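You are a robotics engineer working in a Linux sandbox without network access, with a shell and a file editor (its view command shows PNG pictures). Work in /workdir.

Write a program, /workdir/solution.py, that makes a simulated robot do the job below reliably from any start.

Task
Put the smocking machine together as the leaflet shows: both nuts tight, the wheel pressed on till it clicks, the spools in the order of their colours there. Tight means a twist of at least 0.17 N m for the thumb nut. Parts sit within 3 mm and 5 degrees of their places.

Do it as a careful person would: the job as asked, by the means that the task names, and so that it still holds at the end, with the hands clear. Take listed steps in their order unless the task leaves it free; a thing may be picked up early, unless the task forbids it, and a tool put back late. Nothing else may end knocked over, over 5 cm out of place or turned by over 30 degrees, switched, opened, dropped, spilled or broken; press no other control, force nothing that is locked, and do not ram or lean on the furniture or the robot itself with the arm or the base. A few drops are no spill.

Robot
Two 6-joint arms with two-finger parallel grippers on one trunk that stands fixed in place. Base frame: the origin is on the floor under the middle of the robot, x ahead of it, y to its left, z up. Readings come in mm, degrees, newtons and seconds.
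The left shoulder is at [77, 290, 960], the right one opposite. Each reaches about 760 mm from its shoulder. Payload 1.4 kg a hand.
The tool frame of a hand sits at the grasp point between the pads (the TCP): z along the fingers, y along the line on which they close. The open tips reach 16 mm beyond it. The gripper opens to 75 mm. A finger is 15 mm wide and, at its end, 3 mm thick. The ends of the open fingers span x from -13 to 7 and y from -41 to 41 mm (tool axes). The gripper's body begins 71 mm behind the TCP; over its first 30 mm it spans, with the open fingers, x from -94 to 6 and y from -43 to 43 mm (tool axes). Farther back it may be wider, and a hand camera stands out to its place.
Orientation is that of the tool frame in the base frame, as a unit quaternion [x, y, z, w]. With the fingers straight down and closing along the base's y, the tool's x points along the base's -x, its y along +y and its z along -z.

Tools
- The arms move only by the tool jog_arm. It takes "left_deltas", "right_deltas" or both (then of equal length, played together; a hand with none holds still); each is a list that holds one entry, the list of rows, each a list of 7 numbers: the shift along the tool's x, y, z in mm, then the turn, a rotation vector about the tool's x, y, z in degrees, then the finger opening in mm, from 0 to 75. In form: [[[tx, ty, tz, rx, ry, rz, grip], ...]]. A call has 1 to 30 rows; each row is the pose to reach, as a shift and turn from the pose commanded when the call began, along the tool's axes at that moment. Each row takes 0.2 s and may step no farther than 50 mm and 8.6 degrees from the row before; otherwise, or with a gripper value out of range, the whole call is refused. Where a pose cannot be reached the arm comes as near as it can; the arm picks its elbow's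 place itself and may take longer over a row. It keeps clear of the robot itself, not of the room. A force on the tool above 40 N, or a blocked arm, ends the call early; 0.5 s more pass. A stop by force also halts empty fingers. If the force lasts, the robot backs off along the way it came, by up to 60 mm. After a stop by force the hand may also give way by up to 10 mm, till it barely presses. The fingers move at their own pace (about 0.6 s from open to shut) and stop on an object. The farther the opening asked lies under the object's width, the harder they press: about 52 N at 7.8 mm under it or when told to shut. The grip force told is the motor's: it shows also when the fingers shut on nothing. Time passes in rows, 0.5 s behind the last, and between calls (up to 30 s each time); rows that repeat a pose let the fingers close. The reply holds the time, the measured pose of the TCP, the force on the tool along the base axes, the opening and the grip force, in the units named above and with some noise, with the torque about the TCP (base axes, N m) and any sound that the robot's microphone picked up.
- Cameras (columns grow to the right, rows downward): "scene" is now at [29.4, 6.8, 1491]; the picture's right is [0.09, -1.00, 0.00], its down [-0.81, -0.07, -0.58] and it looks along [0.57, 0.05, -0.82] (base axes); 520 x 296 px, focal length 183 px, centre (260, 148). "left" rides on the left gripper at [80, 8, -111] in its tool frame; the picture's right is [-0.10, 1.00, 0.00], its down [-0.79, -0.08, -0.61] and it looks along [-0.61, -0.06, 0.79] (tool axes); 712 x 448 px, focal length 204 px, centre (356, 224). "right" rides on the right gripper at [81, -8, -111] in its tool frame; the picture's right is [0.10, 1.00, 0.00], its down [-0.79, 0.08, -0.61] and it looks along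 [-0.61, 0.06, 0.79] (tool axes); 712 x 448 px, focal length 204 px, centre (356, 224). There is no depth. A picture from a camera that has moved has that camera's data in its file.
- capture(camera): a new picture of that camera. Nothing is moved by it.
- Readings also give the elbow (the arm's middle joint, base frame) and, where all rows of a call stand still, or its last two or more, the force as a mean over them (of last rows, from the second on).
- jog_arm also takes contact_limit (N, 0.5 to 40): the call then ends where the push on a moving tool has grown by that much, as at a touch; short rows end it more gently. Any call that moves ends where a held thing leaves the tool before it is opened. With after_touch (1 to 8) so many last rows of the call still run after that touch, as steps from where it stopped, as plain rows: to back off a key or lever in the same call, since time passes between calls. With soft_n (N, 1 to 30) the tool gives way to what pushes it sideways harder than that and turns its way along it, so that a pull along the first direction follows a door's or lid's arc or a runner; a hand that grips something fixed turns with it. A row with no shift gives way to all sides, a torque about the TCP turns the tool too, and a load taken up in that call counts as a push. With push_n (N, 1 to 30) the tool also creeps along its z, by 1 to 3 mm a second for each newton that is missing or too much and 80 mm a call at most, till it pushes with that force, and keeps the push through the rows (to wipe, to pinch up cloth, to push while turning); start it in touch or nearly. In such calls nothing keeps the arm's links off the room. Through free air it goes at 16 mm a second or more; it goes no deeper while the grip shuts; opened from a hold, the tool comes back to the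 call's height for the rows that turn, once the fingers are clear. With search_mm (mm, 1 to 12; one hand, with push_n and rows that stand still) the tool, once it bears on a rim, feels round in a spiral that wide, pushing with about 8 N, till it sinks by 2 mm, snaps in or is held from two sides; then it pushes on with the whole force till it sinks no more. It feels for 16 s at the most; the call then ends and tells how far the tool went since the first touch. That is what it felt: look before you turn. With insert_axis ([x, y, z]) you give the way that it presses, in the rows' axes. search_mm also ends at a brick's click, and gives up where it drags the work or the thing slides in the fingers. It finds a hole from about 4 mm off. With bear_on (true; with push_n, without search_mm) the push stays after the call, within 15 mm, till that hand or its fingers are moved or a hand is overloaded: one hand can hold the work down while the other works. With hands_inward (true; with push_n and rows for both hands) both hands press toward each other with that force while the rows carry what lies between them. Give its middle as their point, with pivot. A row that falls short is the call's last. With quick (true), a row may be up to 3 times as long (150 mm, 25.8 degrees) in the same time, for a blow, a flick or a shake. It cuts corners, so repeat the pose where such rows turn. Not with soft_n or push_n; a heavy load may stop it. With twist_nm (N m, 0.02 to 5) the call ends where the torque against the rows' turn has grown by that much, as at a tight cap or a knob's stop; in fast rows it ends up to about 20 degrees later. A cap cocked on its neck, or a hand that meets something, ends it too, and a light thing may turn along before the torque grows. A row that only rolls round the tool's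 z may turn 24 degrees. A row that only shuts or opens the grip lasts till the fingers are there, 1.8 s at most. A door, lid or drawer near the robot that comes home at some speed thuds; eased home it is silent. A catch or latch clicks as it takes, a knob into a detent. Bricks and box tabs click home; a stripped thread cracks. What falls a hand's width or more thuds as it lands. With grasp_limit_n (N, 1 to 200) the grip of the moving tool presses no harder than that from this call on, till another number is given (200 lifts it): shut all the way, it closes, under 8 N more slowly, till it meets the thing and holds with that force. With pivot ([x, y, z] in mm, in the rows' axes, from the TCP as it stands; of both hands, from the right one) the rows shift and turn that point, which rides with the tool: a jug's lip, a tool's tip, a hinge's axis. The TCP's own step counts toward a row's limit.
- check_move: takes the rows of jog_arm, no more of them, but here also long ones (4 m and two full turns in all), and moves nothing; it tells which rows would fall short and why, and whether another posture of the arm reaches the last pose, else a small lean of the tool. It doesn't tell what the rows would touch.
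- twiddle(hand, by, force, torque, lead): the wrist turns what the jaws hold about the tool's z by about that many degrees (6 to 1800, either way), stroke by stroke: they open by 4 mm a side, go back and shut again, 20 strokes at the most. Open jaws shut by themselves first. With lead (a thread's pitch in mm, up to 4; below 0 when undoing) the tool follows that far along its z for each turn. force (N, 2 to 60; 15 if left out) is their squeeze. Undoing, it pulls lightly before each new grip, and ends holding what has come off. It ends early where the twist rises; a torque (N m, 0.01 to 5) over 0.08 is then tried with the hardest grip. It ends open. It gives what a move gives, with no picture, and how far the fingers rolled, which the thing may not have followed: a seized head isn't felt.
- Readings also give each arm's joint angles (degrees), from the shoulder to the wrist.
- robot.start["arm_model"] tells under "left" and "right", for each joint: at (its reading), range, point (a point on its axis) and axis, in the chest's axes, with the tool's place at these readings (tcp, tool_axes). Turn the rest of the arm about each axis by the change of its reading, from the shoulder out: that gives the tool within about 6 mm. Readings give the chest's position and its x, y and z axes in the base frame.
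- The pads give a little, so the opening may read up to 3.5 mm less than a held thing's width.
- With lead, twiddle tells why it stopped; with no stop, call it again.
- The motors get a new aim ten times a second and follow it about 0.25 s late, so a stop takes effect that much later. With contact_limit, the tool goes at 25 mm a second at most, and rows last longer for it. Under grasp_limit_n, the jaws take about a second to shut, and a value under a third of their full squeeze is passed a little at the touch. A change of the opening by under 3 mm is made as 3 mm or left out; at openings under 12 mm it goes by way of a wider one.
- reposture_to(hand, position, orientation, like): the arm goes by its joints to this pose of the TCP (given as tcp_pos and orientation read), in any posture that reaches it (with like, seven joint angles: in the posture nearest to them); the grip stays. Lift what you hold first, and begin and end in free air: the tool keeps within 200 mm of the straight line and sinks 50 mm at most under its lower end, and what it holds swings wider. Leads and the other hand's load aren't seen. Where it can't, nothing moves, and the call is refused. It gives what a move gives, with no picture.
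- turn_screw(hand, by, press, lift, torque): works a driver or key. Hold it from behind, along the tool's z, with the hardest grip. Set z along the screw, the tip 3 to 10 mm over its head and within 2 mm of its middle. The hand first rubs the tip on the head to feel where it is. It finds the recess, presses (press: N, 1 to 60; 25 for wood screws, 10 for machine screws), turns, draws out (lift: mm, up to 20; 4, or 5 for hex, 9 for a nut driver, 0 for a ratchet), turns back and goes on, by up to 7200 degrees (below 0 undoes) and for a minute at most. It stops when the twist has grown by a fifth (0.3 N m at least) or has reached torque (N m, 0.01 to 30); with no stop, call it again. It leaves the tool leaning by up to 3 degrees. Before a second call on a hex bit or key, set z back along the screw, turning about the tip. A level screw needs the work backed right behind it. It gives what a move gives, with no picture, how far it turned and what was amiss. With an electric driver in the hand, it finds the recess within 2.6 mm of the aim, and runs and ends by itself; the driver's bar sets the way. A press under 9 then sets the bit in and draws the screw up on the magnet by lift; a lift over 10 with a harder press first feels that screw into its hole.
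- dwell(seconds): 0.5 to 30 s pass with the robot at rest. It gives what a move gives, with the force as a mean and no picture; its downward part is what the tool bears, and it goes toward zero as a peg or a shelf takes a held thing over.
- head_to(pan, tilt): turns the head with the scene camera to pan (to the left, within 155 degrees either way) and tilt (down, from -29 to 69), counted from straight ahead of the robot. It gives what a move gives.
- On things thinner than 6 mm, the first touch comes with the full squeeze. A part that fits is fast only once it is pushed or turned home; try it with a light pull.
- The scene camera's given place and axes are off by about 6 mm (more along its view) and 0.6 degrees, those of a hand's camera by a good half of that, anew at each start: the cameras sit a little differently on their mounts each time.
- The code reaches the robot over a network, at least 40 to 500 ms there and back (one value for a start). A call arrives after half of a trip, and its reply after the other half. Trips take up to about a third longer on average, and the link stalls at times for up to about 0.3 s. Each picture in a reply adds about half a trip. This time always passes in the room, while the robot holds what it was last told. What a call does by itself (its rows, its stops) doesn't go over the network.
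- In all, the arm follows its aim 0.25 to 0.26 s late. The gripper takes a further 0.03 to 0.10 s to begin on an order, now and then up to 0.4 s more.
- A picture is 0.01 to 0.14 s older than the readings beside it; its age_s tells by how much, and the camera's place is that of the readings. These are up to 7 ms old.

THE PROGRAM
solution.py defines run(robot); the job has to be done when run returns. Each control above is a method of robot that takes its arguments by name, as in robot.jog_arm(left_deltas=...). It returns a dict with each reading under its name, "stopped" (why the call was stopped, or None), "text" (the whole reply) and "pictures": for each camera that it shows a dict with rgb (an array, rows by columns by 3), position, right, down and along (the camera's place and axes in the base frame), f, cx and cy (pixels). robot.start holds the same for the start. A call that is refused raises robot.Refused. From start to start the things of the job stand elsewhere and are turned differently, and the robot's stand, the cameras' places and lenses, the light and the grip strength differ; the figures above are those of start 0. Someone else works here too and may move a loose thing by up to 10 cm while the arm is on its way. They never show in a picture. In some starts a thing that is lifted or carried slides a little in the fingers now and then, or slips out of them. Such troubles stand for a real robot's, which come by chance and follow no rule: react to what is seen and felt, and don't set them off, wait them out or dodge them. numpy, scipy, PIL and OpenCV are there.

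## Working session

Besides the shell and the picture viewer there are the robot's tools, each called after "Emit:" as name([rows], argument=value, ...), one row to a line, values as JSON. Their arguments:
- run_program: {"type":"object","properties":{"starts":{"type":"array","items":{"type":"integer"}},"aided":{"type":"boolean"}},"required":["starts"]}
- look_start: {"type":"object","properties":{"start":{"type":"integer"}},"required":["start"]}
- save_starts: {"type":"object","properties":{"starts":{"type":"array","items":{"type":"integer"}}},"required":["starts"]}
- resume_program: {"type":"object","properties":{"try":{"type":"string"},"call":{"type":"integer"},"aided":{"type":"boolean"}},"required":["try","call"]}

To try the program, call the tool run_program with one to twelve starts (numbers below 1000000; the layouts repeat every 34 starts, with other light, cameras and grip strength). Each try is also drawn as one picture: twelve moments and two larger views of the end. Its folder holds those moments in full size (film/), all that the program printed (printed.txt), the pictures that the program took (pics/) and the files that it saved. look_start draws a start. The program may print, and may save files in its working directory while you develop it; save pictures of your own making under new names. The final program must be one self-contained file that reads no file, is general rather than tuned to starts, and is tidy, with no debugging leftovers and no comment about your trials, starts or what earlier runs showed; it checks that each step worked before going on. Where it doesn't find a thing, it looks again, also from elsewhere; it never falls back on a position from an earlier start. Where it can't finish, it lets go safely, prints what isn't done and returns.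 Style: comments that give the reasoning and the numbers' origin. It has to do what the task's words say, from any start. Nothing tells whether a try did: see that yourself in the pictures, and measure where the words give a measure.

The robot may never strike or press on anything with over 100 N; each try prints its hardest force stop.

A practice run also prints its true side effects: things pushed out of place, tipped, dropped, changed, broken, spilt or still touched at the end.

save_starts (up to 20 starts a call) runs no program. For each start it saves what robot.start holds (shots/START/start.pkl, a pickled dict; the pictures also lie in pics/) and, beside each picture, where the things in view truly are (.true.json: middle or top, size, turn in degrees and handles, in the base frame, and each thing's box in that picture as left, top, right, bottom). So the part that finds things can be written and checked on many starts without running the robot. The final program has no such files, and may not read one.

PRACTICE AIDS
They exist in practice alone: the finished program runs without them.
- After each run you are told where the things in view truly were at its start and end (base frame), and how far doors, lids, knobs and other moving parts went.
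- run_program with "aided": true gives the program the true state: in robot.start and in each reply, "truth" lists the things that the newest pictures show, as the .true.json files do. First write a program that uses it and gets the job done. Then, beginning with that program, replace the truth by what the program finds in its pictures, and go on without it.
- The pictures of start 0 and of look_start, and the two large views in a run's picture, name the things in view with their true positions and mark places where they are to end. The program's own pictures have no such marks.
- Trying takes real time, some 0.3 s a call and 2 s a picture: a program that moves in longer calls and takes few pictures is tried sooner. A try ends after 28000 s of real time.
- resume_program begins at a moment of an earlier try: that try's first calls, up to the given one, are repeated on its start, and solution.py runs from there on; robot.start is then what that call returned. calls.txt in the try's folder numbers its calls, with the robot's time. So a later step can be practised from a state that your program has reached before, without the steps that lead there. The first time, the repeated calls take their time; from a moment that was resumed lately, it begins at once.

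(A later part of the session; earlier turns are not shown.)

```bash
cd /workdir; cat src/j_carry.py src/f_hand.py src/f_board.py
```

```text
from i_plan import *
# ----------------------------------------------------------------------------
# Taking, holding and leaving a part
# ----------------------------------------------------------------------------


def sight(arm, thing, doubt=3.0):
    """Looks at a part that lies still, and corrects its place. Returns the view."""
    view, others = arm.look(), arm.world.bodies(but=thing)
    spreads = (5, 3.5, 2.5, 1.5, 1, 0.8) if doubt > 1.5 else (2, 1.4, 1, 0.8)
    starts = [thing.T]
    if thing.kind is NUT and not thing.fitted and doubt > 1.5:  # only its collar tells which way up it is; glare may have hidden that
        starts.append(thing.T @ pose(Z * 4.9 * (1 - thing.T[2, 2] ** 2), rot(X, 180)))
    fits = [fit_thing([view], thing.kind.shape, T, T, resting_belief(thing.leaning or thing.fitted, doubt), others, spreads) for T in starts]
    fit = fits[-1] if fits[-1].share > fits[0].share + 0.06 else fits[0]
    if len(fits) > 1: trace("  flip", "%.2f %.2f" % (fits[0].share, fits[1].share))  # DEV
    trace("sight", thing.kind.name, "%.2f %d" % (fit.share, fit.found), gap(fit.T, thing.T), arm.robot.true(thing.kind, fit.T))  # DEV
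    arm.robot.show(view, [(thing.kind.shape, fit.T)], others)  # DEV
    if not view.located or fit.share < 0.45:
        thing.lost = not thing.fitted
        raise Trouble("the %s is not where it was" % thing.kind.name)
    thing.T = fit.T
    return view


def between_pads(grasp, planned):
    """The pose in the tool frame that shut pads give to a part at `grasp`: they centre it and turn it flat to
    them. `planned` is the tool's pose in the part's frame, which tells the faces that they meet."""
    middle = apply(grasp @ planned, TIP_MIDDLE)
    grasp = turned(grasp, middle, swing(grasp[:3, :3] @ planned[:3, 1], Y))
    return shifted(grasp, -Y * middle[1])


def slack(tool, T, level, upright, turn):
    """The information matrix of the pose T of a part between the pads: at the fingertips it may have shifted by
    `level` and `upright` mm and turned by `turn` degrees, but only in the pads' plane."""
    lever = np.eye(6)
    lever[:3, 3:] = np.radians(np.cross(apply(tool, TIP_MIDDLE - 3 * Z) - T[:3, 3], np.eye(3)))
    return lever.T @ (belief((level, level, upright), turn) + belief((1e3, 0.15, 1e3), (0.2, 1e3, 0.2), tool)) @ lever


def past(tool, thing, more):
    """The tool drawn up, square to the line on which the fingers close, until their tips are `more` over the part."""
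    above = apply(thing.T, thing.kind.corners)[:, 2].max() - apply(tool, TIP_MIDDLE)[2]
    return shifted(tool, unit(Z - tool[:3, 1] * tool[2, 1]) * (above + more))


def free_opening(relief, tool, width, least, most):
    """The widest opening, `least` to `most` mm over that width, to which the fingers sweep with room to spare."""
    room = least
    while room + 4 <= min(most, FULL_OPENING - width) and all(HAND_CLOUD.clearance(relief, tool, width + room + more) >= 0 for more in (3, 7)):
        room += 4
    return min(width + room, FULL_OPENING)


def take(arm, thing, move):
    """Goes to the part, looks at it from just above, grips it, and notes how it lies in the hand."""
    kind, world, relief = thing.kind, arm.world, arm.world.relief(but=thing)
    planned, width = move.approach, kind.widths[move.grasp]
    thing.T = move.taken
    opening = free_opening(relief, thing.T @ planned, width, move.room, 20)
    arm.travel(arm.joints(past(thing.T @ planned, thing, HOVER)).clip(*JOINT_RANGE.T), opening)
    view = sight(arm, thing)
    if norm(gap(thing.T, move.taken) / [5, 5, 5, 30, 30, 30]) > 1 or check_loose([view], world):
        raise Trouble("things have moved about the %s" % kind.name)
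    arm.slide(past(thing.T @ planned, thing, 4))
    arm.settle(past(thing.T @ planned, thing, 4), 2.8)
    sight(arm, thing, 1.0)
    arm.slide(thing.T @ planned, 5.0)
    arm.settle(thing.T @ planned, 1.0)
    # While the part stands on its support, that fixes its distance from the camera better than its size does.
    tool = sight(arm, thing, 1.0).T @ inv(arm.mount)
    arm.set_fingers(0.0, grasp_limit_n=200)
    trace("  width", arm.width, width, arm.force)  # DEV
    if not -4.5 < arm.width - width < 1.5:  # the pads give by up to 3.5 mm
        arm.set_fingers(opening)
        thing.lost, thing.missed = not thing.fitted, thing.missed + [thing.T @ planned]
        raise Trouble("the fingers did not get hold of the %s" % kind.name)
    arm.thing, arm.hold, arm.held_width, arm.load, thing.held = thing, move.grasp, arm.width, kind.weight, True
    arm.gripped = arm.grasp = between_pads(inv(tool) @ thing.T, kind.grasps[move.grasp])


def lift(arm):
    """Draws the held part straight up until it is clear of what it stood in."""
    cloud = apply(arm.tool() @ arm.grasp, arm.thing.kind.cloud)
    arm.slide(shifted(arm.tool(), Z * (6 - min(arm.world.relief().clearance(cloud, 3), 0))), 4.0)


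def check_hold(arm, free=True):
    """Looks at the held part, and returns its pose as seen and the view. In free air it may have slid down or turned
    between the pads. One view tells little of distance, so that is believed only if it fits clearly better."""
    kind, view = arm.thing.kind, arm.look()
    tool, others = view.T @ inv(arm.mount), arm.world.bodies()
    prior = tool @ arm.gripped
    fit = fit_thing([view], kind.shape, prior, prior, slack(tool, prior, 0.3, 0.4, 0.4), others, (1.5, 1, 0.8))
    note = "%.2f %d" % (fit.share, fit.found); arm.robot.held(arm, view, free)  # DEV
    if free and fit.share < 0.75:
        starts = [shifted(turned(prior, apply(tool, TIP_MIDDLE), rot(tool[:3, 1], turn)), Z * rise)
                  for rise, turn in itertools.product((0, -3.5, -7), (0, -10, 10))]
        fits = [fit_thing([view], kind.shape, T, prior, slack(tool, prior, 0.8, 4, 8), others) for T in starts]
        slid = max(fits, key=lambda f: f.share)
        note += " alt %.2f %d %s" % (slid.share, slid.found, gap(slid.T, prior).round(1))  # DEV
        if slid.share > max(fit.share + 0.12, 0.55) and slid.found > fit.found + 15:
            fit, arm.gripped = slid, inv(tool) @ slid.T
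            note += " SLID"  # DEV
    trace("  hold", note, gap(fit.T, prior).round(1), arm.width, arm.force, arm.robot.true(kind, fit.T))  # DEV
    arm.robot.show(view, [(kind.shape, fit.T)] + arm.world.machine(), [], fit.T)  # DEV
    if free and fit.share < 0.25 or abs(arm.width - arm.held_width) > 3:
        raise Trouble("the %s does not sit in the fingers as it should" % kind.name)
    arm.grasp = inv(tool) @ fit.T
    return fit.T, view


def push(arm, T, foot, force, radius=0.0, way=-Z):
    """Brings the held part to the pose T and bears on along `way` with `force`. Meanwhile the hand circles by `radius`
    and turns a little to and fro, so that the part's point `foot` finds its way."""
    tool = T @ inv(arm.grasp)
    at = apply(arm.grasp, foot)
    goal = arm.nearly(tool, at)
    count = 2 + int(norm(gap(tool, arm.tool())[:3]) / 4)
    aims = arm.commands(np.linspace(arm.q, goal, count + 1)[1:])[0]
    press = arm.give(goal, way * force, at=at)
    aims.append(aims[-1] + press / 2)
    slopes, centre = arm.slopes(goal, at), arm.neutral(goal) + press
    for k in range(1, 14) if radius else []:
        step = radius * np.r_[rot(way, 60 * k) @ np.roll(way, 1), way * np.sin(k * np.pi / 2) / 4]
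        aims.append(centre + np.linalg.solve(slopes, step * min(k / 4, 1, (14 - k) / 4)))
    arm.send(aims + [centre] * 2)


def release(arm):
    """Lets go of the held part while still bearing on it, and draws the fingers up past it."""
    thing, tool = arm.thing, arm.tool()
    opening = free_opening(arm.world.relief(), tool, arm.width, RELEASE_ROOM + 1, 16)
    if not thing.fitted:
        thing.T = tool @ arm.grasp
    thing.held, thing.leaning, arm.thing, arm.load = False, False, None, 0.0
    arm.set_fingers(opening)
    arm.slide(past(tool, thing, 10), 5.0)


def put_down(arm, T):
    """Sets the held part down at the pose T, and sees where it has come to rest."""
    thing = arm.thing
    arm.travel(arm.joints(shifted(T, Z * 10) @ inv(arm.grasp)).clip(*JOINT_RANGE.T))
    try:
        check_hold(arm)
    except Trouble:
        if arm.width < 3:  # if it is only held askew, it has to be put down all the more
            raise
    push(arm, T, 0 * Z, 2.0)
    release(arm)
    thing.T = pose((*thing.T[:2, 3], T[2, 3]), T[:3, :3])
    sight(arm, thing)


def lower(arm):
    """The last resort: lowers the held part onto whatever is under it, and lets go."""
    cloud = apply(arm.tool() @ arm.grasp, arm.thing.kind.cloud)
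    arm.slide(shifted(arm.tool(), -Z * max(arm.world.relief().clearance(cloud, 0), 0)), 4.0)
    release(arm)
from f_board import *
from b_joints import *
# ----------------------------------------------------------------------------
# The hand's own shape, in the tool frame, as one hand's camera shows the other hand
# ----------------------------------------------------------------------------

FULL_OPENING = 75.0
TIP, TIP_FRONT, TIP_REAR = 16.0, 7.5, -4.0
# A finger is a wedge. For each level z: its front and rear edge (x), and its inner and outer face (y, from the pad).
FINGER = [(TIP, TIP_FRONT, TIP_REAR, 0, 2.5), (-14, 8, -35, 0.5, 7), (-36, 8.5, -62, 2, 16), (-52, 9, -90, 2.5, 22),
          (-70, 9, -90, 2.5, 22)]
# The two outlines of a finger that its own camera sees against the table.
FINGER_OUTLINES = [[(7.78, 1.89, 14.13), (8.03, 6.86, -14.26), (8.35, 12.25, -28), (8.67, 21.7, -51.6)],
                   [(-2.83, -0.12, 15), (-17.12, -0.04, 0), (-34.77, 1.15, -20)], [(-2.83, 0.3, 16.13), (-2.83, 1.5, 16.13)]]


def finger_solids(opening, sides=(1, -1), fatter=0.0):
    return [Solid([(x, side * (opening / 2 + y), z + fatter) for z, front, rear, inner, outer in levels
                   for x in (front + fatter, rear - fatter) for y in (inner - fatter, outer + fatter)])
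            for side in sides for levels in zip(FINGER, FINGER[1:])]


def body_solids():
    return [Solid(box_corners((-94, -50, -85), (8, 50, -60))), Solid(box_corners((-76, -32, -200), (-12, 32, -85)))]


def hand_screen(opening):
    """What the hand hides from its camera, with a rim for the picture's blur."""
    shape = Shape()
    shape.solids = finger_solids(opening, fatter=0.7) + body_solids()
    return shape


def finger_outlines(opening):
    shape = Shape()
    for side, outline in itertools.product((1, -1), FINGER_OUTLINES):
        corners = (np.array(outline) + Y * opening / 2) * [1, side, 1]
        for a, b in zip(corners, corners[1:]):
            shape.line(a, b)
    return shape


class HandCloud:
    """Points on the hand for clearance checks: dense on the fingertips, which work within a millimetre or two
    of other things, and sparse on the rest, which keeps well away."""

    def __init__(self):
        tip, *root = finger_solids(0, (1,))
        housing = apply(pose((80, 0, -110), rot(Y, -37.5)), box_corners((-23, -32, -26), (23, 32, 2)))
        strut = box_corners((-12, -16, -130), (75, 16, -118))
        rest = body_solids() + [Solid(housing), Solid(strut)]
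        self.fine = tip.cloud(2.5), np.vstack([s.cloud(7.0) for s in root]), np.vstack([s.cloud(12.0) for s in rest])
        self.rough = tip.corners, np.vstack([s.corners for s in root]), np.vstack([s.corners for s in rest])

    def points(self, opening, rough=False):
        tip, root, rest = self.rough if rough else self.fine
        return [np.vstack([p + Y * opening / 2, (p + Y * opening / 2) * [1, -1, 1]]) for p in (tip, root)] + [rest]

    def clearance(self, relief, T, opening, rough=False, wider=0):
        """Spare height of the hand at one pose or many; 0 is the least that is worked with. A rough check takes
        the corners only: quick, and right wherever it finds no room."""
        margins = ((1, 1.0), (3, 3.0), (8, 6.0))  # sideways and below: for the tips, the fingers' roots, the rest
        return np.min([relief.clearance(apply(T, points), beside + wider) - below
                       for points, (beside, below) in zip(self.points(opening, rough), margins)], axis=0)


HAND_CLOUD = HandCloud()
from e_find import *
# ----------------------------------------------------------------------------
# Finding the board, and the machine's base on it
# ----------------------------------------------------------------------------


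def find_board(view):
    """The board's pose in the robot's base frame from a scene picture, or None. The machine's green base is the
    greenest patch of that size at table height in front of the robot; the edges then give the exact place."""
    x, y = np.meshgrid(np.arange(200, 850, 4.0), np.arange(-600, 600, 4.0), indexing="ij")
    uv = view.project(np.stack([x, y, np.full_like(x, BASE)], -1))[0]
    green = np.clip(-sample(view.tone, uv)[..., 1], 0, 0.3) * view.inside(uv)
    inner, outer = cv2.blur(green, (50, 35)), cv2.blur(green, (70, 55))
    best = np.unravel_index((1.5 * inner - outer).argmax(), x.shape)
    guess, board = pose((x[best], y[best], 0)), board_shape()
    board.add(base_shape(), np.eye(4))
    information = belief((25, 25, 0.1), (0.01, 0.01, 10))
    fits = [fit_thing([view], board, guess @ pose(R=rot(Z, yaw)), guess, information, spreads=(3, 2, 1.4, 1)) for yaw in (0, -7, 7, -14, 14)]
    fit = max(fits, key=lambda f: f.found)
    trace("board", fit.T[:3, 3], rotvec(fit.T), "%.2f" % fit.share)  # DEV
    return fit.T if fit.share > 0.3 else None


def follow_base(view, world, others):
    """Measures the base, with all that is fitted to it, in a located view, for the work may push it about; if it is
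    not near its last place, looks for it within 12 cm. Returns whether it is seen well."""
    shape, T = Shape(), world.base[1]
    for part, at in world.machine():
        shape.add(part, inv(T) @ at)

    def fit_from(start):
        return fit_thing([view], shape, start, start, belief((3, 3, 0.01), (0.001, 0.001, 2)), others, (4, 2.5, 1.5, 1, 0.8))

    near = sharpness(view, apply(T, box_corners((-50, -80, BASE), (50, 80, BASE)))).max() > 0.75
    others = others + [world.board]
    fit = fit_from(T)
    if near and fit.visible > 350 and fit.share < 0.5:
        points, tangents, lengths = shape.edges(apply(inv(T), view.T[:3, 3]))
        some = np.flatnonzero(~shape.hides(points, apply(inv(T), view.T[:3, 3])))
        some = some[::len(some) // 300 + 1]
        steps = np.array(list(itertools.product(range(-120, 121, 5), range(-120, 121, 5), [0], [0], [0], range(-24, 25, 4))), float)
        poses = np.array([nudge(T, step) for step in steps])
        scores = np.concatenate([view.match(apply(P, points[some]), tangents[some] @ P[:, :3, :3].swapaxes(1, 2), lengths[some], 3)
                                 for P in np.array_split(poses, 40)])
        other = max((fit_from(poses[k]) for k in distinct(scores, steps, 9, 5)), key=lambda f: f.found)
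        if other.share > max(fit.share + 0.12, 0.45) and other.found > fit.found:  # the row of pins also fits one pin farther on
            fit = other
    step = gap(fit.T, T)
    seen = fit.found > 250 and fit.share > 0.36
    if near: trace("  base %.2f %d" % (fit.share, fit.found), step[[0, 1, 5]], gap(fit.T, np.eye(4))[[0, 1, 5]])  # DEV
    moved = norm(step * [1, 1, 0, 0, 0, 1.7])  # about what its corners have gone; under 0.6 mm is scatter
    if near and seen and moved > 0.6:
        world.move_base(fit.T)
    return seen and (near or moved < 2)
```

```bash
cd /workdir; cat src/o_job.py
```

```text
from n_search import *
# ----------------------------------------------------------------------------
# The job
# ----------------------------------------------------------------------------

ATTEMPTS = 8  # for each place


class Job:
    def __init__(self, robot):
        self.robot, self.arms, self.places = robot, [Arm(robot, "left"), Arm(robot, "right")], places()
        self.world = self.drawn = None

    def prepare(self):
        """Finds the board, the leaflet and all parts. Those that lie oddly get a closer look."""
        for arm in self.arms:
            arm.park()
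        world = self.world = find_world(self.robot)
        views = []
        for arm in self.arms:
            arm.site, arm.world = world.site, world
        for arm, spots in zip(self.arms, SURVEY):
            calibrate(use(arm, self.arms))
            views += visit(arm, self.arms, [np.r_[spot, MAT] for spot in spots])
        place_lost(views, world)
        self.drawn = read_leaflet(self.arms, views)
        for thing in world.loose():
            thing.lost = thing.leaning or not thing.kind.upright(thing.T)
        if world.lost():
            search(self.arms, views)

    def spool_order(self):
        """The spools as they belong on the pins, from the left."""
        spools = [thing for thing in self.world.things if thing.kind is SPOOL]
        for spool in spools:
            spool.lost |= spool.colour is None
        if any(spool.colour is None for spool in spools):
            raise Trouble("a spool is missing")
        return [spools[k] for k in match_colours(self.drawn, [spool.colour for spool in spools])]

    def part_for(self, place):
        things = [thing for thing in self.world.loose() if thing.kind is place.kind]
        if place.kind is SPOOL:
            right = self.spool_order()[PIN_Y.index(place.T[1, 3])]
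            things = [thing for thing in things if thing is right] or ([] if right.lost else things)
        if not things:
            raise Trouble("the part for the %s is missing" % place.name)
        return min(things, key=lambda thing: norm(thing.T[:3, 3] - place.T[:3, 3]))

    def pick_up(self, thing, move):
        trace("=====", thing.kind.name, thing.T[:3, 3], move.arm.name, "%.1f" % move.cost, "to", move.left[:3, 3], "call", self.robot.n)  # DEV
        take(use(move.arm, self.arms), thing, move)
        lift(move.arm)
        check_hold(move.arm)

    def to_come(self, before=None):
        """The parts as they will stand in the machine: all of them, or those that go in before that kind."""
        places = itertools.takewhile(lambda place: place.kind is not before, self.places)
        return [(place.kind.shape, place.pose(self.world)) for place in places]

    def make_room(self):
        """Moves parts off the base, and away from where the growing machine would keep the hands from them."""
        world = self.world
        for thing in world.loose():
            if world.level(thing.T[None, :3, 3])[0] == BASE and not thing.leaning:
                self.clear_away([thing])
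            elif not self.places[0].thing and thing.kind.weight < 0.3 and norm(thing.T[:2, 3]) < 230:
                reliefs = [Relief([world.base] + bodies, world.ground) for bodies in ([], self.to_come(thing.kind))]
                now, later = (Station(thing.kind, thing.T).rate(self.arms, relief).check(relief).costs.min() for relief in reliefs)
                if later > now + 5:
                    self.clear_away([thing])

    def clear_away(self, things):
        """Carries the first of these parts that a hand can get at to a free spot."""
        for thing in things:
            start = pick_station(thing, self.arms, self.world.relief(but=thing))
            if np.isfinite(start.costs).any():
                move = move_aside(start, self.arms, Relief(self.to_come(), self.world.relief()))
                self.pick_up(thing, move)
                put_down(move.arm, move.left)
                return

    def nearest(self, points, but=None):
        """The loose parts within a hand's width of these points, the nearest first."""
        distance = {t: min(norm((t.T[:3, 3] - p)[:2]) for p in points) for t in self.world.loose() if t is not but}
        return sorted((t for t in distance if distance[t] < 90), key=distance.get)

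    def bring(self, place):
        """Picks up the right part with a grasp that suits the place, by way of stops on the mat if need be."""
        self.make_room()
        world, thing = self.world, self.part_for(place)
        for _ in range(4):
            goal = place.station(world)
            try:
                move = next_move(thing, goal, self.arms, world.relief(but=thing))
            except Trouble:
                self.clear_away(self.nearest([thing.T[:3, 3], goal.T[:3, 3]], but=thing))
                raise
            seating = Seating(move.arm, place, inv(world.base[1]) @ move.left)
            self.pick_up(thing, move)
            if move.end is goal:
                return seating
            put_down(move.arm, move.left)
        raise Trouble("the %s gets no nearer to its place" % thing.kind.name)

    def insert(self, place):
        """Brings the part into its place. If it does not go home, it is drawn back and tried once more. Returns the
        arm, which still holds it."""
        seating = self.bring(place)
        arm, thing = seating.arm, seating.arm.thing
        for last in (False, True):
            try:
                seating.enter()
                thing.T, thing.fitted, place.thing = seating.target(place.short), True, thing
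                if place.kind is WHEEL:
                    press_wheel(arm, self.arms[0])
                return arm
            except Trouble as trouble:
                trace("AGAIN", place.name, trouble, self.robot.n)  # DEV
                if arm.width < 3 or place.kind is WHEEL and clicked(*self.arms):
                    raise
                thing.fitted, place.thing = False, None
                seating.withdraw()
                if last:
                    raise
                print("%s: %s" % (place.name, trouble))

    def retake(self, thing, arms):
        """Grips a fitted part where it stands. Returns the arm."""
        relief = self.world.relief(but=thing)
        station = Station(thing.kind, thing.T, Z * 10, shunned=thing.missed).rate(arms, relief).check(relief)
        move = Move(arms, station, station)
        if not np.isfinite(move.cost):
            raise Trouble("no hand can get at the %s in the machine" % thing.kind.name)
        trace("===== retake", thing.kind.name, thing.T[:3, 3], move.arm.name, "%.1f" % move.cost, "call", self.robot.n)  # DEV
        take(use(move.arm, self.arms), thing, move)
        return move.arm

    def fit_wheel(self, place):
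        left, right = self.arms
        if place.thing is None:
            left.heard = right.heard = ""
            self.insert(place)
        elif not clicked(left, right):  # it has been left on its spigot
            press_wheel(self.retake(place.thing, [right]), left)
        place.thing.T = self.world.base[1] @ place.T
        if right.thing:
            centre_roller(right, place)
            release(right)

    def fit_part(self, place):
        arm = self.insert(place)
        if place.kind in ROLLERS:
            centre_roller(arm, place)
        release(arm)
        views = [arm.look()]
        if sits(views, self.world, place.thing) is False:
            views += look_round(self.arms, place.T[:3, 3])
            if sits(views, self.world, place.thing) is False:
                find_hanging(views, self.world, place, place.thing)
        if place.thing is None:
            raise Trouble("the %s does not sit right" % place.name)

    def fill(self, place):
        if place.kind is WHEEL:
            self.fit_wheel(place)
        elif place.thing is None:
            self.fit_part(place)
        if place.kind is NUT:
            strokes = plan_strokes(self.arms, place)
            use(strokes.arm, self.arms)
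            tighten(strokes, place)
        place.done = True
        if place.kind in (NUT, WHEEL):
            self.true_up()

    def astray(self, views):
        """The work drags rollers along their axes and tips cheeks in their slots. Yields the place of each part by
        which such a thing can be put right, and that part's pose. Under the top roller, the drive roller is got at
        by its wheel."""
        done = [place for place in self.places if place.done]
        under = [DRIVE_ROLLER] if any(place.kind is TOP_ROLLER and place.thing for place in self.places) else []
        for place in done:
            if place.kind in SLIDING and place.kind not in under:
                fit = fit_fitted(views, self.world, place.thing)
                if fit.share > 0.45 and abs(fit.T[1, 3] - place.thing.T[1, 3]) > 1.6:
                    yield place, shifted(place.thing.T, Y * (fit.T[1, 3] - place.thing.T[1, 3]))
        for place in done:
            if place.kind is NUT:
                T = tipped(views, self.world, place.thing)
                if norm(T[:3, 3] - place.thing.T[:3, 3]) > 2.3:
                    yield place, T

    def true_up(self):
        """Looks at the machine and puts right what has gone astray, three times at the most for each part.
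        Returns the last views."""
        while True:
            views = survey(self.arms, MACHINE)
            place, T = next(((place, T) for place, T in self.astray(views) if place.trims < 3), (None, None))
            if place is None:
                return views
            place.trims, thing = place.trims + 1, place.thing
            trace("TRIM", place.name, gap(T, thing.T), self.robot.n)  # DEV
            thing.T = T
            try:
                arm = self.retake(thing, self.arms)
                if place.kind is NUT:
                    upright = swing(thing.T[:3, 2], Z) @ thing.T[:3, :3]
                    push(arm, pose(apply(self.world.base[1], place.T[:3, 3]), upright), 0 * Z, 8.0)
                    arm.send(arm.ease())
                else:
                    centre_roller(arm, place)
            except Trouble as trouble:
                print("%s: %s" % (place.name, trouble))
            thing.T = self.world.base[1] @ place.T
            self.free_hands()

    def free_hands(self):
        """Each hand lets go where that is safe: a part in its place stays there, any other goes onto the mat."""
        for arm in self.arms:
            thing = arm.thing
            if thing:
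                arm.send(arm.ease())
            if thing and arm.width < 3:
                thing.held, thing.lost, arm.thing, arm.load = False, not thing.fitted, None, 0.0
                if thing.lost:
                    thing.T = arm.tool() @ arm.grasp
            elif thing and thing.fitted:
                release(arm)
            elif thing:
                lift(arm)
                start = Station(thing.kind, arm.tool() @ arm.grasp)
                start.costs = np.full((1, *start.tools.shape[:2]), np.inf)
                start.costs[0, 0, arm.hold] = 0
                put_down(arm, move_aside(start, [arm], self.world.relief()).left)
            elif arm.opening == 0 and arm.width > 3:
                arm.send(arm.ease())
                arm.set_fingers(min(arm.width + 11, FULL_OPENING))

    def inspect(self):
        """Looks at the machine, and opens those places anew whose parts can be put right without undoing others.
        Returns the views, and the places whose parts are seen amiss."""
        views = self.true_up()
        filled, amiss = [place for place in self.places if place.thing], []
        for place in filled:
            covered = place.kind is not filled[-1].kind
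            if sits(views, self.world, place.thing, covered) is not False:
                continue
            close = look_round(self.arms, place.thing.T[:3, 3])
            views += close
            if sits(close, self.world, place.thing, covered) is False:
                amiss.append(place)
                screwed_on = place.kind is NUT and place.thing.T[2, 3] < place.T[2, 3] + 5.5
                if not (covered or screwed_on or place.kind is WHEEL and clicked(*self.arms)):
                    find_hanging(close, self.world, place, place.thing)
        return views, amiss

    def recover(self, place):
        """Takes stock after something went wrong. If a part stays missing, it may have been taken for another, so no
        loose part's place is trusted."""
        world = self.world
        self.free_hands()
        if place.failures % 3 == 0 and any(thing.kind is place.kind for thing in world.lost()):
            for thing in world.loose():
                thing.lost, thing.T = True, None
        views = self.inspect()[0]
        check_loose(views, world)
        if world.lost():
            search(self.arms, views)
        thing = next((t for t in world.lost() if t.kind is place.kind), None)
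        if thing and not place.thing:  # it may have slipped from the fingers into its place
            find_hanging(look_round(self.arms, place.T[:3, 3]), world, place, thing)

    def assemble(self):
        troubled = False
        while not all(place.done for place in self.places):
            place = next(place for place in self.places if not place.done)
            try:
                if self.drawn is None:
                    self.prepare()
                elif troubled:
                    self.recover(place)
                else:
                    self.fill(place)
                    print("fitted:", place.name)
                    trace("DONE", place.name, self.robot.n, self.robot.last["clock"])  # DEV
                troubled = False
            except Trouble as trouble:
                print("%s: %s" % (place.name, trouble))
                trace("TROUBLE", place.name, trouble, self.robot.n, self.robot.last["clock"])  # DEV
                place.failures, troubled = place.failures + 1, True
                if place.failures >= 5 and place.kind in (NUT, WHEEL, SPOOL): place.done = None; self.places = [p for p in self.places if p is not place]; print("SKIP"); continue  # DEV
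                if place.failures >= 6: raise  # DEV
                if place.failures >= ATTEMPTS:
                    raise

    def check(self):
        """The last look at the whole machine. Returns what is amiss; places that can be put right are open again."""
        views, amiss = self.inspect()
        amiss += [place for place, _ in self.astray(views) if place.trims >= 3]
        pins = [place for place in self.places if place.kind is SPOOL]
        colours = [place.thing and thread_colour(views, self.world, place.thing) for place in pins]
        if all(colour is not None for colour in colours):
            for place, colour in zip(pins, colours):
                place.thing.colour = colour
            for place, spool in zip(pins, self.spool_order()):
                if place.thing is not spool:
                    place.thing.fitted = False
                    place.thing, place.done = None, False
        return amiss

    def leave(self):
        """Lets go of whatever is held and takes both hands clear."""
        def last_resort():
            for arm in self.arms:
                if arm.thing:
                    lower(arm)

        for step in [self.free_hands, self.free_hands, last_resort] + [arm.park for arm in self.arms] * 2:
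            try:
                step()
            except Trouble as trouble:
                print("while leaving:", trouble)


def run(robot):
    robot = Rec(robot)  # DEV
    job, amiss = Job(robot), []
    robot.job = job  # DEV
    try:
        for _ in range(3):
            job.assemble()
            amiss = job.check()
            if all(place.done for place in job.places):
                break
    except (Trouble, robot.Refused) as trouble:
        print("giving up:", trouble)
    except Exception: print("CRASH", traceback.format_exc()[-900:])  # DEV
    job.leave()
    undone = [place.name for place in job.places if place in amiss or not place.done]
    print("not done: " + ", ".join(undone) if undone else "the machine is put together")
    robot.judge(job)  # DEV
```

```bash
cd /workdir; cat src/g_arm.py src/n_search.py
```

```text
from f_hand import *
# ----------------------------------------------------------------------------
# An arm that learns its own errors from its camera and allows for its joints' softness and friction
# ----------------------------------------------------------------------------

# Measured on the arm, joint by joint. A link trails its motor's reading by the backlash (degrees, with a scatter) and by
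# a share FLEX of the motor's own lag. In all, friction holds it some degrees behind its command, and a load bends it
# away at so many N m for each degree.
BACKLASH = np.array([0.07, 0.0, 0.0, 0.02, 0.07, 0.04])
BACKLASH_SCATTER = np.array([0.07, 0.04, 0.05, 0.1, 0.1, 0.1])
FLEX = np.array([0.28, 0.28, 0.2, 0.04, 0.04, 0.04])
FRICTION = np.array([0.08, 0.28, 0.13, 0.5, 0.45, 0.48])
STIFFNESS = np.array([5.0, 5.0, 5.4, 0.68, 0.18, 0.175])
# How far off the readings may be before any picture: the joints' zeros (degrees), the shoulder's place against the
# board and the fingers' against the wrist (mm and degrees each). They cover the "some millimetres and 2 to 6 degrees"
# of the robot's description and the error of the scene camera that finds the board.
DOUBT = np.r_[0.5, 1.2, 0.8, 3.5, 1.5, 3.5, 18, 14, 7, 0.5, 1.2, 1.0, 1, 1, 1.5, 0.3, 0.3, 0.3, BACKLASH_SCATTER]
# What is allowed for when a picture does not fit: the board may have been pushed, or the posture is a new one.
JOLT = np.r_[np.full(6, 0.4), 5, 5, 2, 0, 0, 0.5, np.zeros(12)]
VIEW_HEIGHT = 872.0  # with the TCP at this height the fingertips pass 20 mm over the tallest part, found or not
ZEROS, STAND, FINGERS, SLACK = (slice(k, k + 6) for k in range(0, 24, 6))


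class Trouble(Exception):
    """A step did not go as it should; the caller looks again and tries anew."""


def jog(aims, **options):
    """One call that commands joint angles row by row, given for one arm or both. Falling short is Trouble."""
    robot = next(iter(aims)).robot
    try:
        reply = robot.jog_arm(**{arm.name + "_deltas": arm.rows(rows) for arm, rows in aims.items()}, **options)
    except robot.Refused as refusal:
        raise Trouble("a move was refused: %s" % refusal) from None
    for why in [arm.moved(reply, rows[-1]) for arm, rows in aims.items()]:
        if why:
            raise Trouble(why)


class Arm:
    def __init__(self, robot, name):
        self.robot, self.name, self.side = robot, name, 1 if name == "left" else -1
        self.site, self.world = np.eye(4), None
        self.error, self.covariance = np.zeros(24), np.diag(DOUBT ** 2)
        self.read(robot.start)
        self.q, self.play = self.motors.copy(), np.zeros(6)  # the links' angles, and the backlash that is taken up
        self.aim, self.opening = self.q.copy(), FULL_OPENING  # what is commanded
        self.mount = inv(forward(self.side, self.q)) @ View(robot.start["pictures"][name]).told
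        self.thing = self.gripped = self.grasp = None  # what is held; its pose in the tool frame, as gripped and as seen last
        self.hold, self.held_width = None, 0.0  # the number of that grasp, and the opening that it gave
        self.load = 0.0  # N of its weight that the arm bears
        self.heard = ""  # the sounds during its calls
        self.free_moves = 0

    def read(self, reply):
        """Joint readings come in tenths of a degree, which is 0.8 mm at the tool; the tool's reading sharpens them."""
        q = np.delete(np.array(reply[self.name + "_joint angles"], float), 2)
        told = pose(reply[self.name + "_tcp_pos"], Rotation.from_quat(reply[self.name + "_orientation"]).as_matrix())
        J, W = jacobian(self.side, q), belief(0.1, 0.07)
        self.motors = q + np.linalg.solve(J.T @ W @ J + np.eye(6) / 0.04 ** 2, J.T @ W @ gap(told, forward(self.side, q)))
        self.width = reply[self.name + "_gripper_width"]
        self.force = np.array(reply.get(self.name + "_mean force", reply[self.name + "_force"]), float)
        self.moment = np.array(reply[self.name + "_moment"], float)

    # Where the hand truly is

    def frames(self, error):
        at = pose(shoulder(self.side))
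        return nudge(self.site @ at, error[STAND]) @ inv(at), nudge(np.eye(4), error[FINGERS])

    def tool(self, q=None, error=None):
        """The tool's true pose in the board's frame at the joint angles q."""
        q, error = self.q if q is None else q, self.error if error is None else error
        stand, fingers = self.frames(error)
        return stand @ forward(self.side, q + error[ZEROS] + error[SLACK]) @ fingers

    def joints(self, T):
        """The joint angles at which the tool truly is at T (one pose or many)."""
        stand, fingers = self.frames(self.error)
        q = backward(self.side, inv(stand) @ T @ inv(fingers))
        return q - self.error[ZEROS] - self.error[SLACK]

    def camera_slopes(self, error):
        camera = self.tool(error=error) @ self.mount
        return camera, np.array([gap(self.tool(error=error + 0.01 * e) @ self.mount, camera) / 0.01 for e in np.eye(24)]).T

    def picture(self):
        view = View(self.robot.capture(camera=self.name)["pictures"][self.name])
        view.riders = [(hand_screen(self.width), inv(self.mount))]
        return view

    def look(self):
        """Takes a picture, locates its camera by the board, then the machine's base, which lies loose, and then the
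        camera again by both. From that it learns its errors (an iterated Kalman filter)."""
        view, world = self.picture(), self.world
        prior, J = self.camera_slopes(self.error)
        unmodelled, others = belief(0.15, 0.04), [t.body for t in world.loose()]
        if self.thing:
            others.append((self.thing.kind.shape, self.tool() @ self.grasp))
        tries = []
        for covariance in (self.covariance, self.covariance + np.diag(JOLT ** 2)):
            information = np.linalg.inv(J @ covariance @ J.T + np.linalg.inv(unmodelled))
            tries.append((locate_camera(view, [world.board], prior, information, others + world.machine()), information, covariance))
            if tries[0][0].share > 0.72:
                break
        fit, information, covariance = tries[-1] if tries[-1][0].share > 1.1 * tries[0][0].share else tries[0]
        view.T, view.located = fit.T, fit.share > 0.5 and fit.found > 150
        note = "%.2f %d" % (fit.share, fit.found)  # DEV
        view.base_seen = view.located and follow_base(view, world, others)
        if view.base_seen:
            fit = fit_camera([(view, [world.board] + world.machine())], fit.T, prior, information, others, (1.5, 1, 0.8))
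        if view.located:
            H = fit.information - information
            H -= H @ np.linalg.solve(H + unmodelled, H)
            error, known = self.error, np.linalg.inv(covariance)
            for _ in range(2):
                camera, J = self.camera_slopes(error)
                error = error + np.linalg.solve(known + J.T @ H @ J, J.T @ H @ gap(fit.T, camera) + known @ (self.error - error))
            self.error, self.covariance = error, np.linalg.inv(known + J.T @ H @ J)
        view.T = fit.T if view.located else prior
        trace("look", self.name, note, "%.2f %d" % (fit.share, fit.found), gap(fit.T, prior))  # DEV
        return view

    def find_mount(self):
        """The camera may sit several millimetres off its given place, most along its view. The fingers' outlines at
        three openings tell where it is. False if they are not clear."""
        sights = []
        for opening in (FULL_OPENING, 50.0, 25.0):
            self.set_fingers(opening)
            view = self.picture()
            view.riders = []
            sights.append((view, [(finger_outlines(self.width), np.eye(4))]))
        information = belief((2.5, 2.5, 6), 0.35, self.mount)
        starts = [self.mount @ pose(shift) for shift in itertools.product((-3, 3), (0,), (-9, 0, 9))]
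        fit = max((fit_camera(sights, T, self.mount, information, spreads=(6, 4, 2.5, 1.5, 1, 0.8)) for T in starts), key=lambda f: f.found)
        trace("mount", self.name, "%.2f" % fit.share, gap(fit.T, self.mount))  # DEV
        self.set_fingers(FULL_OPENING)
        if fit.share > 0.6:
            self.mount = fit.T
        return fit.share > 0.6

    # Moving

    def slopes(self, q, at=0 * Z):
        """The Jacobian in the board's axes for the point `at` of the tool frame."""
        return np.kron(np.eye(2), self.site[:3, :3]) @ jacobian(self.side, q, forward(self.side, q)[:3, :3] @ at)

    def give(self, q, force, torque=0 * Z, at=0 * Z):
        """How far the command must lie beyond the joints q for the tool to exert this force (N) and torque (N m)."""
        return self.slopes(q, at).T @ np.r_[np.degrees(force) / 1000, torque] / STIFFNESS

    def neutral(self, q):
        """The command under which the joints would rest at q if they had no friction."""
        return q + self.give(q, Z * self.load)

    def rows(self, aims):
        back = inv(forward(self.side, self.aim))
        steps = [back @ forward(self.side, aim) for aim in aims]
        return [[np.r_[T[:3, 3], rotvec(T), self.opening].tolist() for T in steps]]

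    def moved(self, reply, aim):
        """Takes note of a call that commanded `aim` last. Returns why it fell short, if it did."""
        before = self.motors
        self.read(reply)
        self.heard += " " + str(reply.get("heard") or "")
        why = reply["stopped"] or next((str(v) for k, v in reply.items() if k.startswith(self.name + " hand out of reach")), None)
        self.aim = np.array(self.motors if why else aim)  # after a stop the robot commands the pose that it has got to
        self.free_moves *= not why
        self.play = np.clip(self.play + self.motors - before, -BACKLASH, BACKLASH)
        self.q = self.motors - self.play - FLEX * (self.aim - self.motors)
        # What the pictures told of the backlash's scatter fades as the joints move.
        kept = np.r_[np.ones(18), 0.9 * np.exp(-np.abs(self.motors - before) / 0.5)]
        self.error = self.error * kept
        self.covariance = self.covariance * np.outer(kept, kept) + np.diag((1 - kept ** 2) * DOUBT ** 2)
        return why

    def send(self, aims, opening=None, **options):
        self.opening = self.opening if opening is None else float(opening)
        jog({self: aims}, **options)

    def commands(self, path):
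        """Commands that make the joints follow the path: each leads its joint by its friction. Also returns how
        far each joint goes on its last way."""
        held, aims, run = self.q.copy(), [], np.zeros(6)
        for q in path:
            moving = (np.abs(q - held) > 0.15 * FRICTION) | ((q - held) * run > 0)
            step = np.where(moving, q - held, 0)
            run = np.where(step * run < 0, step, run + step)
            held = held + step
            aims.append(self.neutral(held) + FRICTION * np.sign(run))
        return aims, run

    def follow(self, path, pace=40.0, opening=None):
        """Goes along a path of joint angles, easing in and out, at `pace` mm a row at most. Returns how far each
        joint went on its last way."""
        path = np.vstack([self.q, path])
        poses = [forward(self.side, q) for q in path]
        steps = np.array([gap(b, a) for a, b in zip(poses, poses[1:])])
        length = np.maximum(np.linalg.norm(steps[:, :3], axis=1), np.linalg.norm(steps[:, 3:], axis=1) * 40 / 6) / pace
        length = np.r_[0, np.cumsum(length + 1e-6)]
        ends = np.linspace(0, length[-1], int(length[-1] / 17) + 2)
        for start, end in zip(ends, ends[1:]):
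            count = int(1.5 * (end - start)) + 3
            t = np.arange(1, count + 1) / count
            along = start + (end - start) * t * t * (3 - 2 * t)
            aims, run = self.commands(np.array([np.interp(along, length, joint) for joint in path.T]).T)
            self.send(aims + aims[-1:], opening)
        return run

    def line(self, T):
        """Joint angles along the straight way from here to the pose T."""
        start = self.tool()
        step = gap(T, start)
        count = int(max(norm(step[:3]) / 4, norm(step[3:]) / 2)) + 1
        path = self.joints(np.array([nudge(start, step * k / count) for k in range(1, count + 1)]))
        if spare(path, OVERRUN).min() < min(0, spare(self.q, OVERRUN) - 2):
            raise Trouble("the %s arm does not reach there" % self.name)
        return path

    def slide(self, T, pace=8.0, opening=None):
        self.follow(self.line(T), pace, opening)

    def nearly(self, T, at, slack=0.4):
        """Joint angles that bring the tool's point `at` exactly where the pose T has it. The wrist's joints stick
        and then jump by some 0.4 degrees, so they stay as they are if they are that near; the others make up for it."""
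        q = self.joints(T)
        q[3:] = np.where(np.abs(q - self.q) < slack, self.q, q)[3:]
        for _ in range(2):
            q[:3] += np.linalg.solve(self.slopes(q, at)[:3, :3], apply(T, at) - apply(self.tool(q), at))
        return q

    def steer(self, T, at=TIP_MIDDLE):
        self.follow([self.nearly(T, at)], 4.0)

    def settle(self, T, tolerance, at=TIP_MIDDLE):
        """Each move scatters anew by a millimetre or two, so this steers until the point `at` is near enough to its
        place in the pose T, getting less strict as it goes on. What two misses have in common is no scatter: either
        the command is not what it is thought to be, or the hand meets something."""
        before, allowed = 0 * Z, 0 * Z
        for tries in range(9):
            miss = apply(self.tool(), at) - apply(T, at)
            trace("  miss", miss)  # DEV
            if norm(miss) < tolerance * (1 + tries / 6):
                return
            if miss @ before > 5 and norm(allowed) < 10:
                allowed = allowed + (miss + before) / 3
                self.aim[:3] += np.linalg.solve(self.slopes(self.q, at)[:3, :3], (miss + before) / 3)
            before = miss
            self.steer(T, at)
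        if norm(apply(self.tool(), at) - apply(T, at)) > tolerance + 3:
            self.free_moves = 0
            raise Trouble("the %s hand does not get to its place" % self.name)

    def set_fingers(self, opening, **options):
        self.send([self.aim] * 3, opening, **options)

    def ease(self):
        """Rows that take the command back to where the joints are, so that the tool presses on nothing."""
        aim = self.neutral(self.q)
        return list(np.linspace(self.aim, aim, 2 + int(np.abs(aim - self.aim).max() / 3))[1:]) + [aim]

    # Travelling

    def raised(self, q, height):
        """Joint angles on the way straight up from q, as far as the joints allow."""
        poses = np.array([shifted(self.tool(q), Z * h) for h in np.linspace(0, height, int(height / 8) + 2)])
        path = self.joints(poses)
        path[:, 1] -= 0.5 * np.maximum(JOINT_RANGE[2, 0] - path[:, 2], 0)  # a bent elbow lowers the hand
        path = path.clip(*JOINT_RANGE.T)
        path[0] = q
        return path

    def room(self, relief, path, opening, wider):
        """The least spare height of the hand, and of what it holds, along a path."""
        poses = np.array([self.tool(q) for q in path])
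        room = HAND_CLOUD.clearance(relief, poses, opening, wider=wider).min()
        if self.thing:
            room = min(room, relief.clearance(apply(poses @ self.grasp, self.thing.kind.cloud), wider).min())
        return room

    def travel(self, goal, opening=None):
        """Goes up, across and down to the joint angles `goal`, no higher than it takes to pass well over all
        things: a part that slips out then does not fall far."""
        relief, widest = self.world.relief(), max(self.opening, opening or 0) if not self.thing else self.width
        low, high = (self.tool(q)[2, 3] for q in (self.q, goal))
        for level in max(min(low, high), VIEW_HEIGHT if self.world.lost() else 0) + np.arange(0, 300, 12):
            up, down = self.raised(self.q, max(level - low, 0)), self.raised(goal, max(level - high, 0))[::-1]
            across = np.linspace(up[-1], down[0], int(np.abs(down[0] - up[-1]).max() / 1.2) + 2)
            if self.room(relief, across, widest, 12) > 10 and body_room(across).min() > min(*body_room(across[[0, -1]]), 15) - 3:
                break
        else:
            raise Trouble("the %s arm finds no free way" % self.name)
        run = self.follow(np.vstack([up, across, down]), 24.0 if self.thing else 40.0, opening)
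        self.learn_command(run)

    def learn_command(self, run):
        """Rows count from the commanded pose, which no reading tells. But a joint that has run on in free air trails
        its command by just its friction, so the mean of what is left over is the error of self.aim."""
        more = self.aim - self.neutral(self.q) - FRICTION * np.sign(run)
        self.free_moves += 1
        self.aim = self.aim - np.where(np.abs(run) > 2 * FRICTION + 0.5, more.clip(-2, 2), 0) / min(self.free_moves + 0.5, 16)

    def park(self):
        """Goes high up in front of its own shoulder, out of the other arm's way and of the scene camera's view."""
        goal = backward(self.side, pointing((330, 400 * self.side, 950), 0, 0))
        if not self.world:
            self.learn_command(self.follow(np.linspace(self.q, goal, 10)))
        elif np.abs(self.q - goal).max() > 8:
            self.travel(goal)
from m_wheel import *
# ----------------------------------------------------------------------------
# Looking about
# ----------------------------------------------------------------------------

GAZE = rot(Y, -15) @ Z  # in the tool frame: the camera's line that passes well in front of the open fingertips
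# Spots to look at, for the left and the right hand: round the board, on the machine, and along the table's far parts.
SURVEY = ([(-150, 60), (20, 60), (20, 250), (20, 440), (-150, 440), (-150, 250)], [(-150, -130), (-150, -330), (30, -330), (20, -130)])
MACHINE = ([(-10, 70), (-60, 30)], [(-60, -30), (-10, -90)])
OUTSKIRTS = ([(-70, 150), (-200, 160), (-190, 540), (-60, 350), (90, 540), (150, 330), (140, 110)],
             [(-70, -40), (-200, -30), (-70, -240), (-180, -490), (50, -490), (150, -300), (140, -90)])


def viewpoint(arm, spot, relief, height=VIEW_HEIGHT, tilts=(-15, -5, 5, 15, 30)):
    """The cost and the joint angles of the easiest posture at that height from which the camera faces the spot."""
    best = np.inf, None
    for azimuth, tilt in itertools.product(range(-90, 91, 15), tilts):
        R = pointing(0 * Z, azimuth, tilt)[:3, :3]
        ray, offset = R @ GAZE, R @ arm.mount[:3, 3]
        tool = pose(spot + ray * (height + offset[2] - spot[2]) / ray[2] - offset, R)
        q = arm.joints(tool)
        cost = ((tilt - tilts[1]) / 20) ** 2 + (q[5] / 50) ** 2 + (max(25 - spare(q), 0) / 10) ** 2
        if spare(q) > 3 and cost < best[0] and HAND_CLOUD.clearance(relief, tool, FULL_OPENING, wider=12) > 4:
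            best = cost, q
    return best


def use(arm, arms):
    """Gets the other arm out of this one's way."""
    for other in arms:
        if other is not arm:
            other.park()
    return arm


def visit(arm, arms, spots, **options):
    """Views of those spots that the arm can face."""
    views, relief = [], arm.world.relief()
    for spot in spots:
        q = viewpoint(arm, spot, relief, **options)[1]
        try:
            if q is not None:
                use(arm, arms).travel(q, FULL_OPENING)
                views.append(arm.look())
        except Trouble as trouble:
            print("a view is left out:", trouble)
    return [view for view in views if view.located]


def nearer(arms, spot, **options):
    relief = arms[0].world.relief()
    return min(arms, key=lambda arm: viewpoint(arm, spot, relief, **options)[0] + norm(apply(arm.site, shoulder(arm.side)) - spot) / 100)


def look_round(arms, spot):
    """Three views of what lies within some 150 mm of a spot."""
    spot = np.r_[spot[:2], MAT]
    return visit(nearer(arms, spot), arms, spot + circle(0 * Z, Z, 65, 3)[0])


def survey(arms, spots):
    return [view for arm, mine in zip(arms, spots) for view in visit(arm, arms, [np.r_[spot, MAT] for spot in mine])]


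def search(arms, views=()):
    """Looks for the lost parts: round where they were, then all over the board, then beyond it."""
    world, views = arms[0].world, list(views)
    for spots in (None, SURVEY, OUTSKIRTS):
        if spots and world.lost():
            views += survey(arms, spots)
        for thing in [] if spots else world.lost():
            views += [] if thing.T is None else look_round(arms, thing.T[:3, 3])
        check_loose(views, world)
        place_lost(views, world)
    return views


def calibrate(arm):
    """Finds the camera's mount and, from a first view of the board, the arm's errors."""
    for x, y, azimuth in ((-110, 170, -25), (-80, 120, -40), (-130, 240, 0)):
        arm.travel(arm.joints(pointing((x, y * arm.side, 880), azimuth * arm.side, 5)).clip(*JOINT_RANGE.T))
        if arm.find_mount() and arm.look().located:
            return
    raise Trouble("the %s hand's camera does not make out its fingers and the board" % arm.name)


def find_world(robot):
    """The board and the leaflet, from the scene camera."""
    for pan, tilt in ((0, 52), (-15, 46), (15, 46), (0, 62), (0, 38)):
        robot.head_to(pan=pan, tilt=tilt)
        view = View(robot.capture(camera="scene")["pictures"]["scene"])
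        board = find_board(view)
        if board is not None:
            world = World(inv(board))
            view.T = locate_camera(view, world.bodies(), world.site @ view.told, belief(15, 1.0)).T
            leaflet = find_leaflet(view)
            if leaflet is not None:
                world.scenery = [(LEAFLET, leaflet)]
                return world
    raise Trouble("the board and the leaflet are not in sight")


def read_leaflet(arms, views):
    """The spools' colours as the leaflet has them, from a close view of its drawing."""
    world = arms[0].world
    for height, aside in ((900, 0), (925, 0), (900, 40), (900, -40), (880, 0)):
        T = world.scenery[0][1]
        spot, options = apply(T, on_leaflet([DRAWN_THREADS[2] + (aside, 0)]))[0], dict(height=height, tilts=(30, 40, 50))
        for view in visit(nearer(arms, spot, **options), arms, [spot], **options):
            others = world.machine() + [thing.body for thing in world.loose()]
            T = fit_thing(views + [view], LEAFLET, T, T, belief((10, 10, 2), (0.5, 0.5, 3)), others, (6, 4, 3, 2, 1.4, 1, 0.8)).T
            world.scenery = [(LEAFLET, T)]
            colours = drawn_colours(view, T)
            if colours is not None:
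                return colours
    raise Trouble("the leaflet's drawing can't be read")
```

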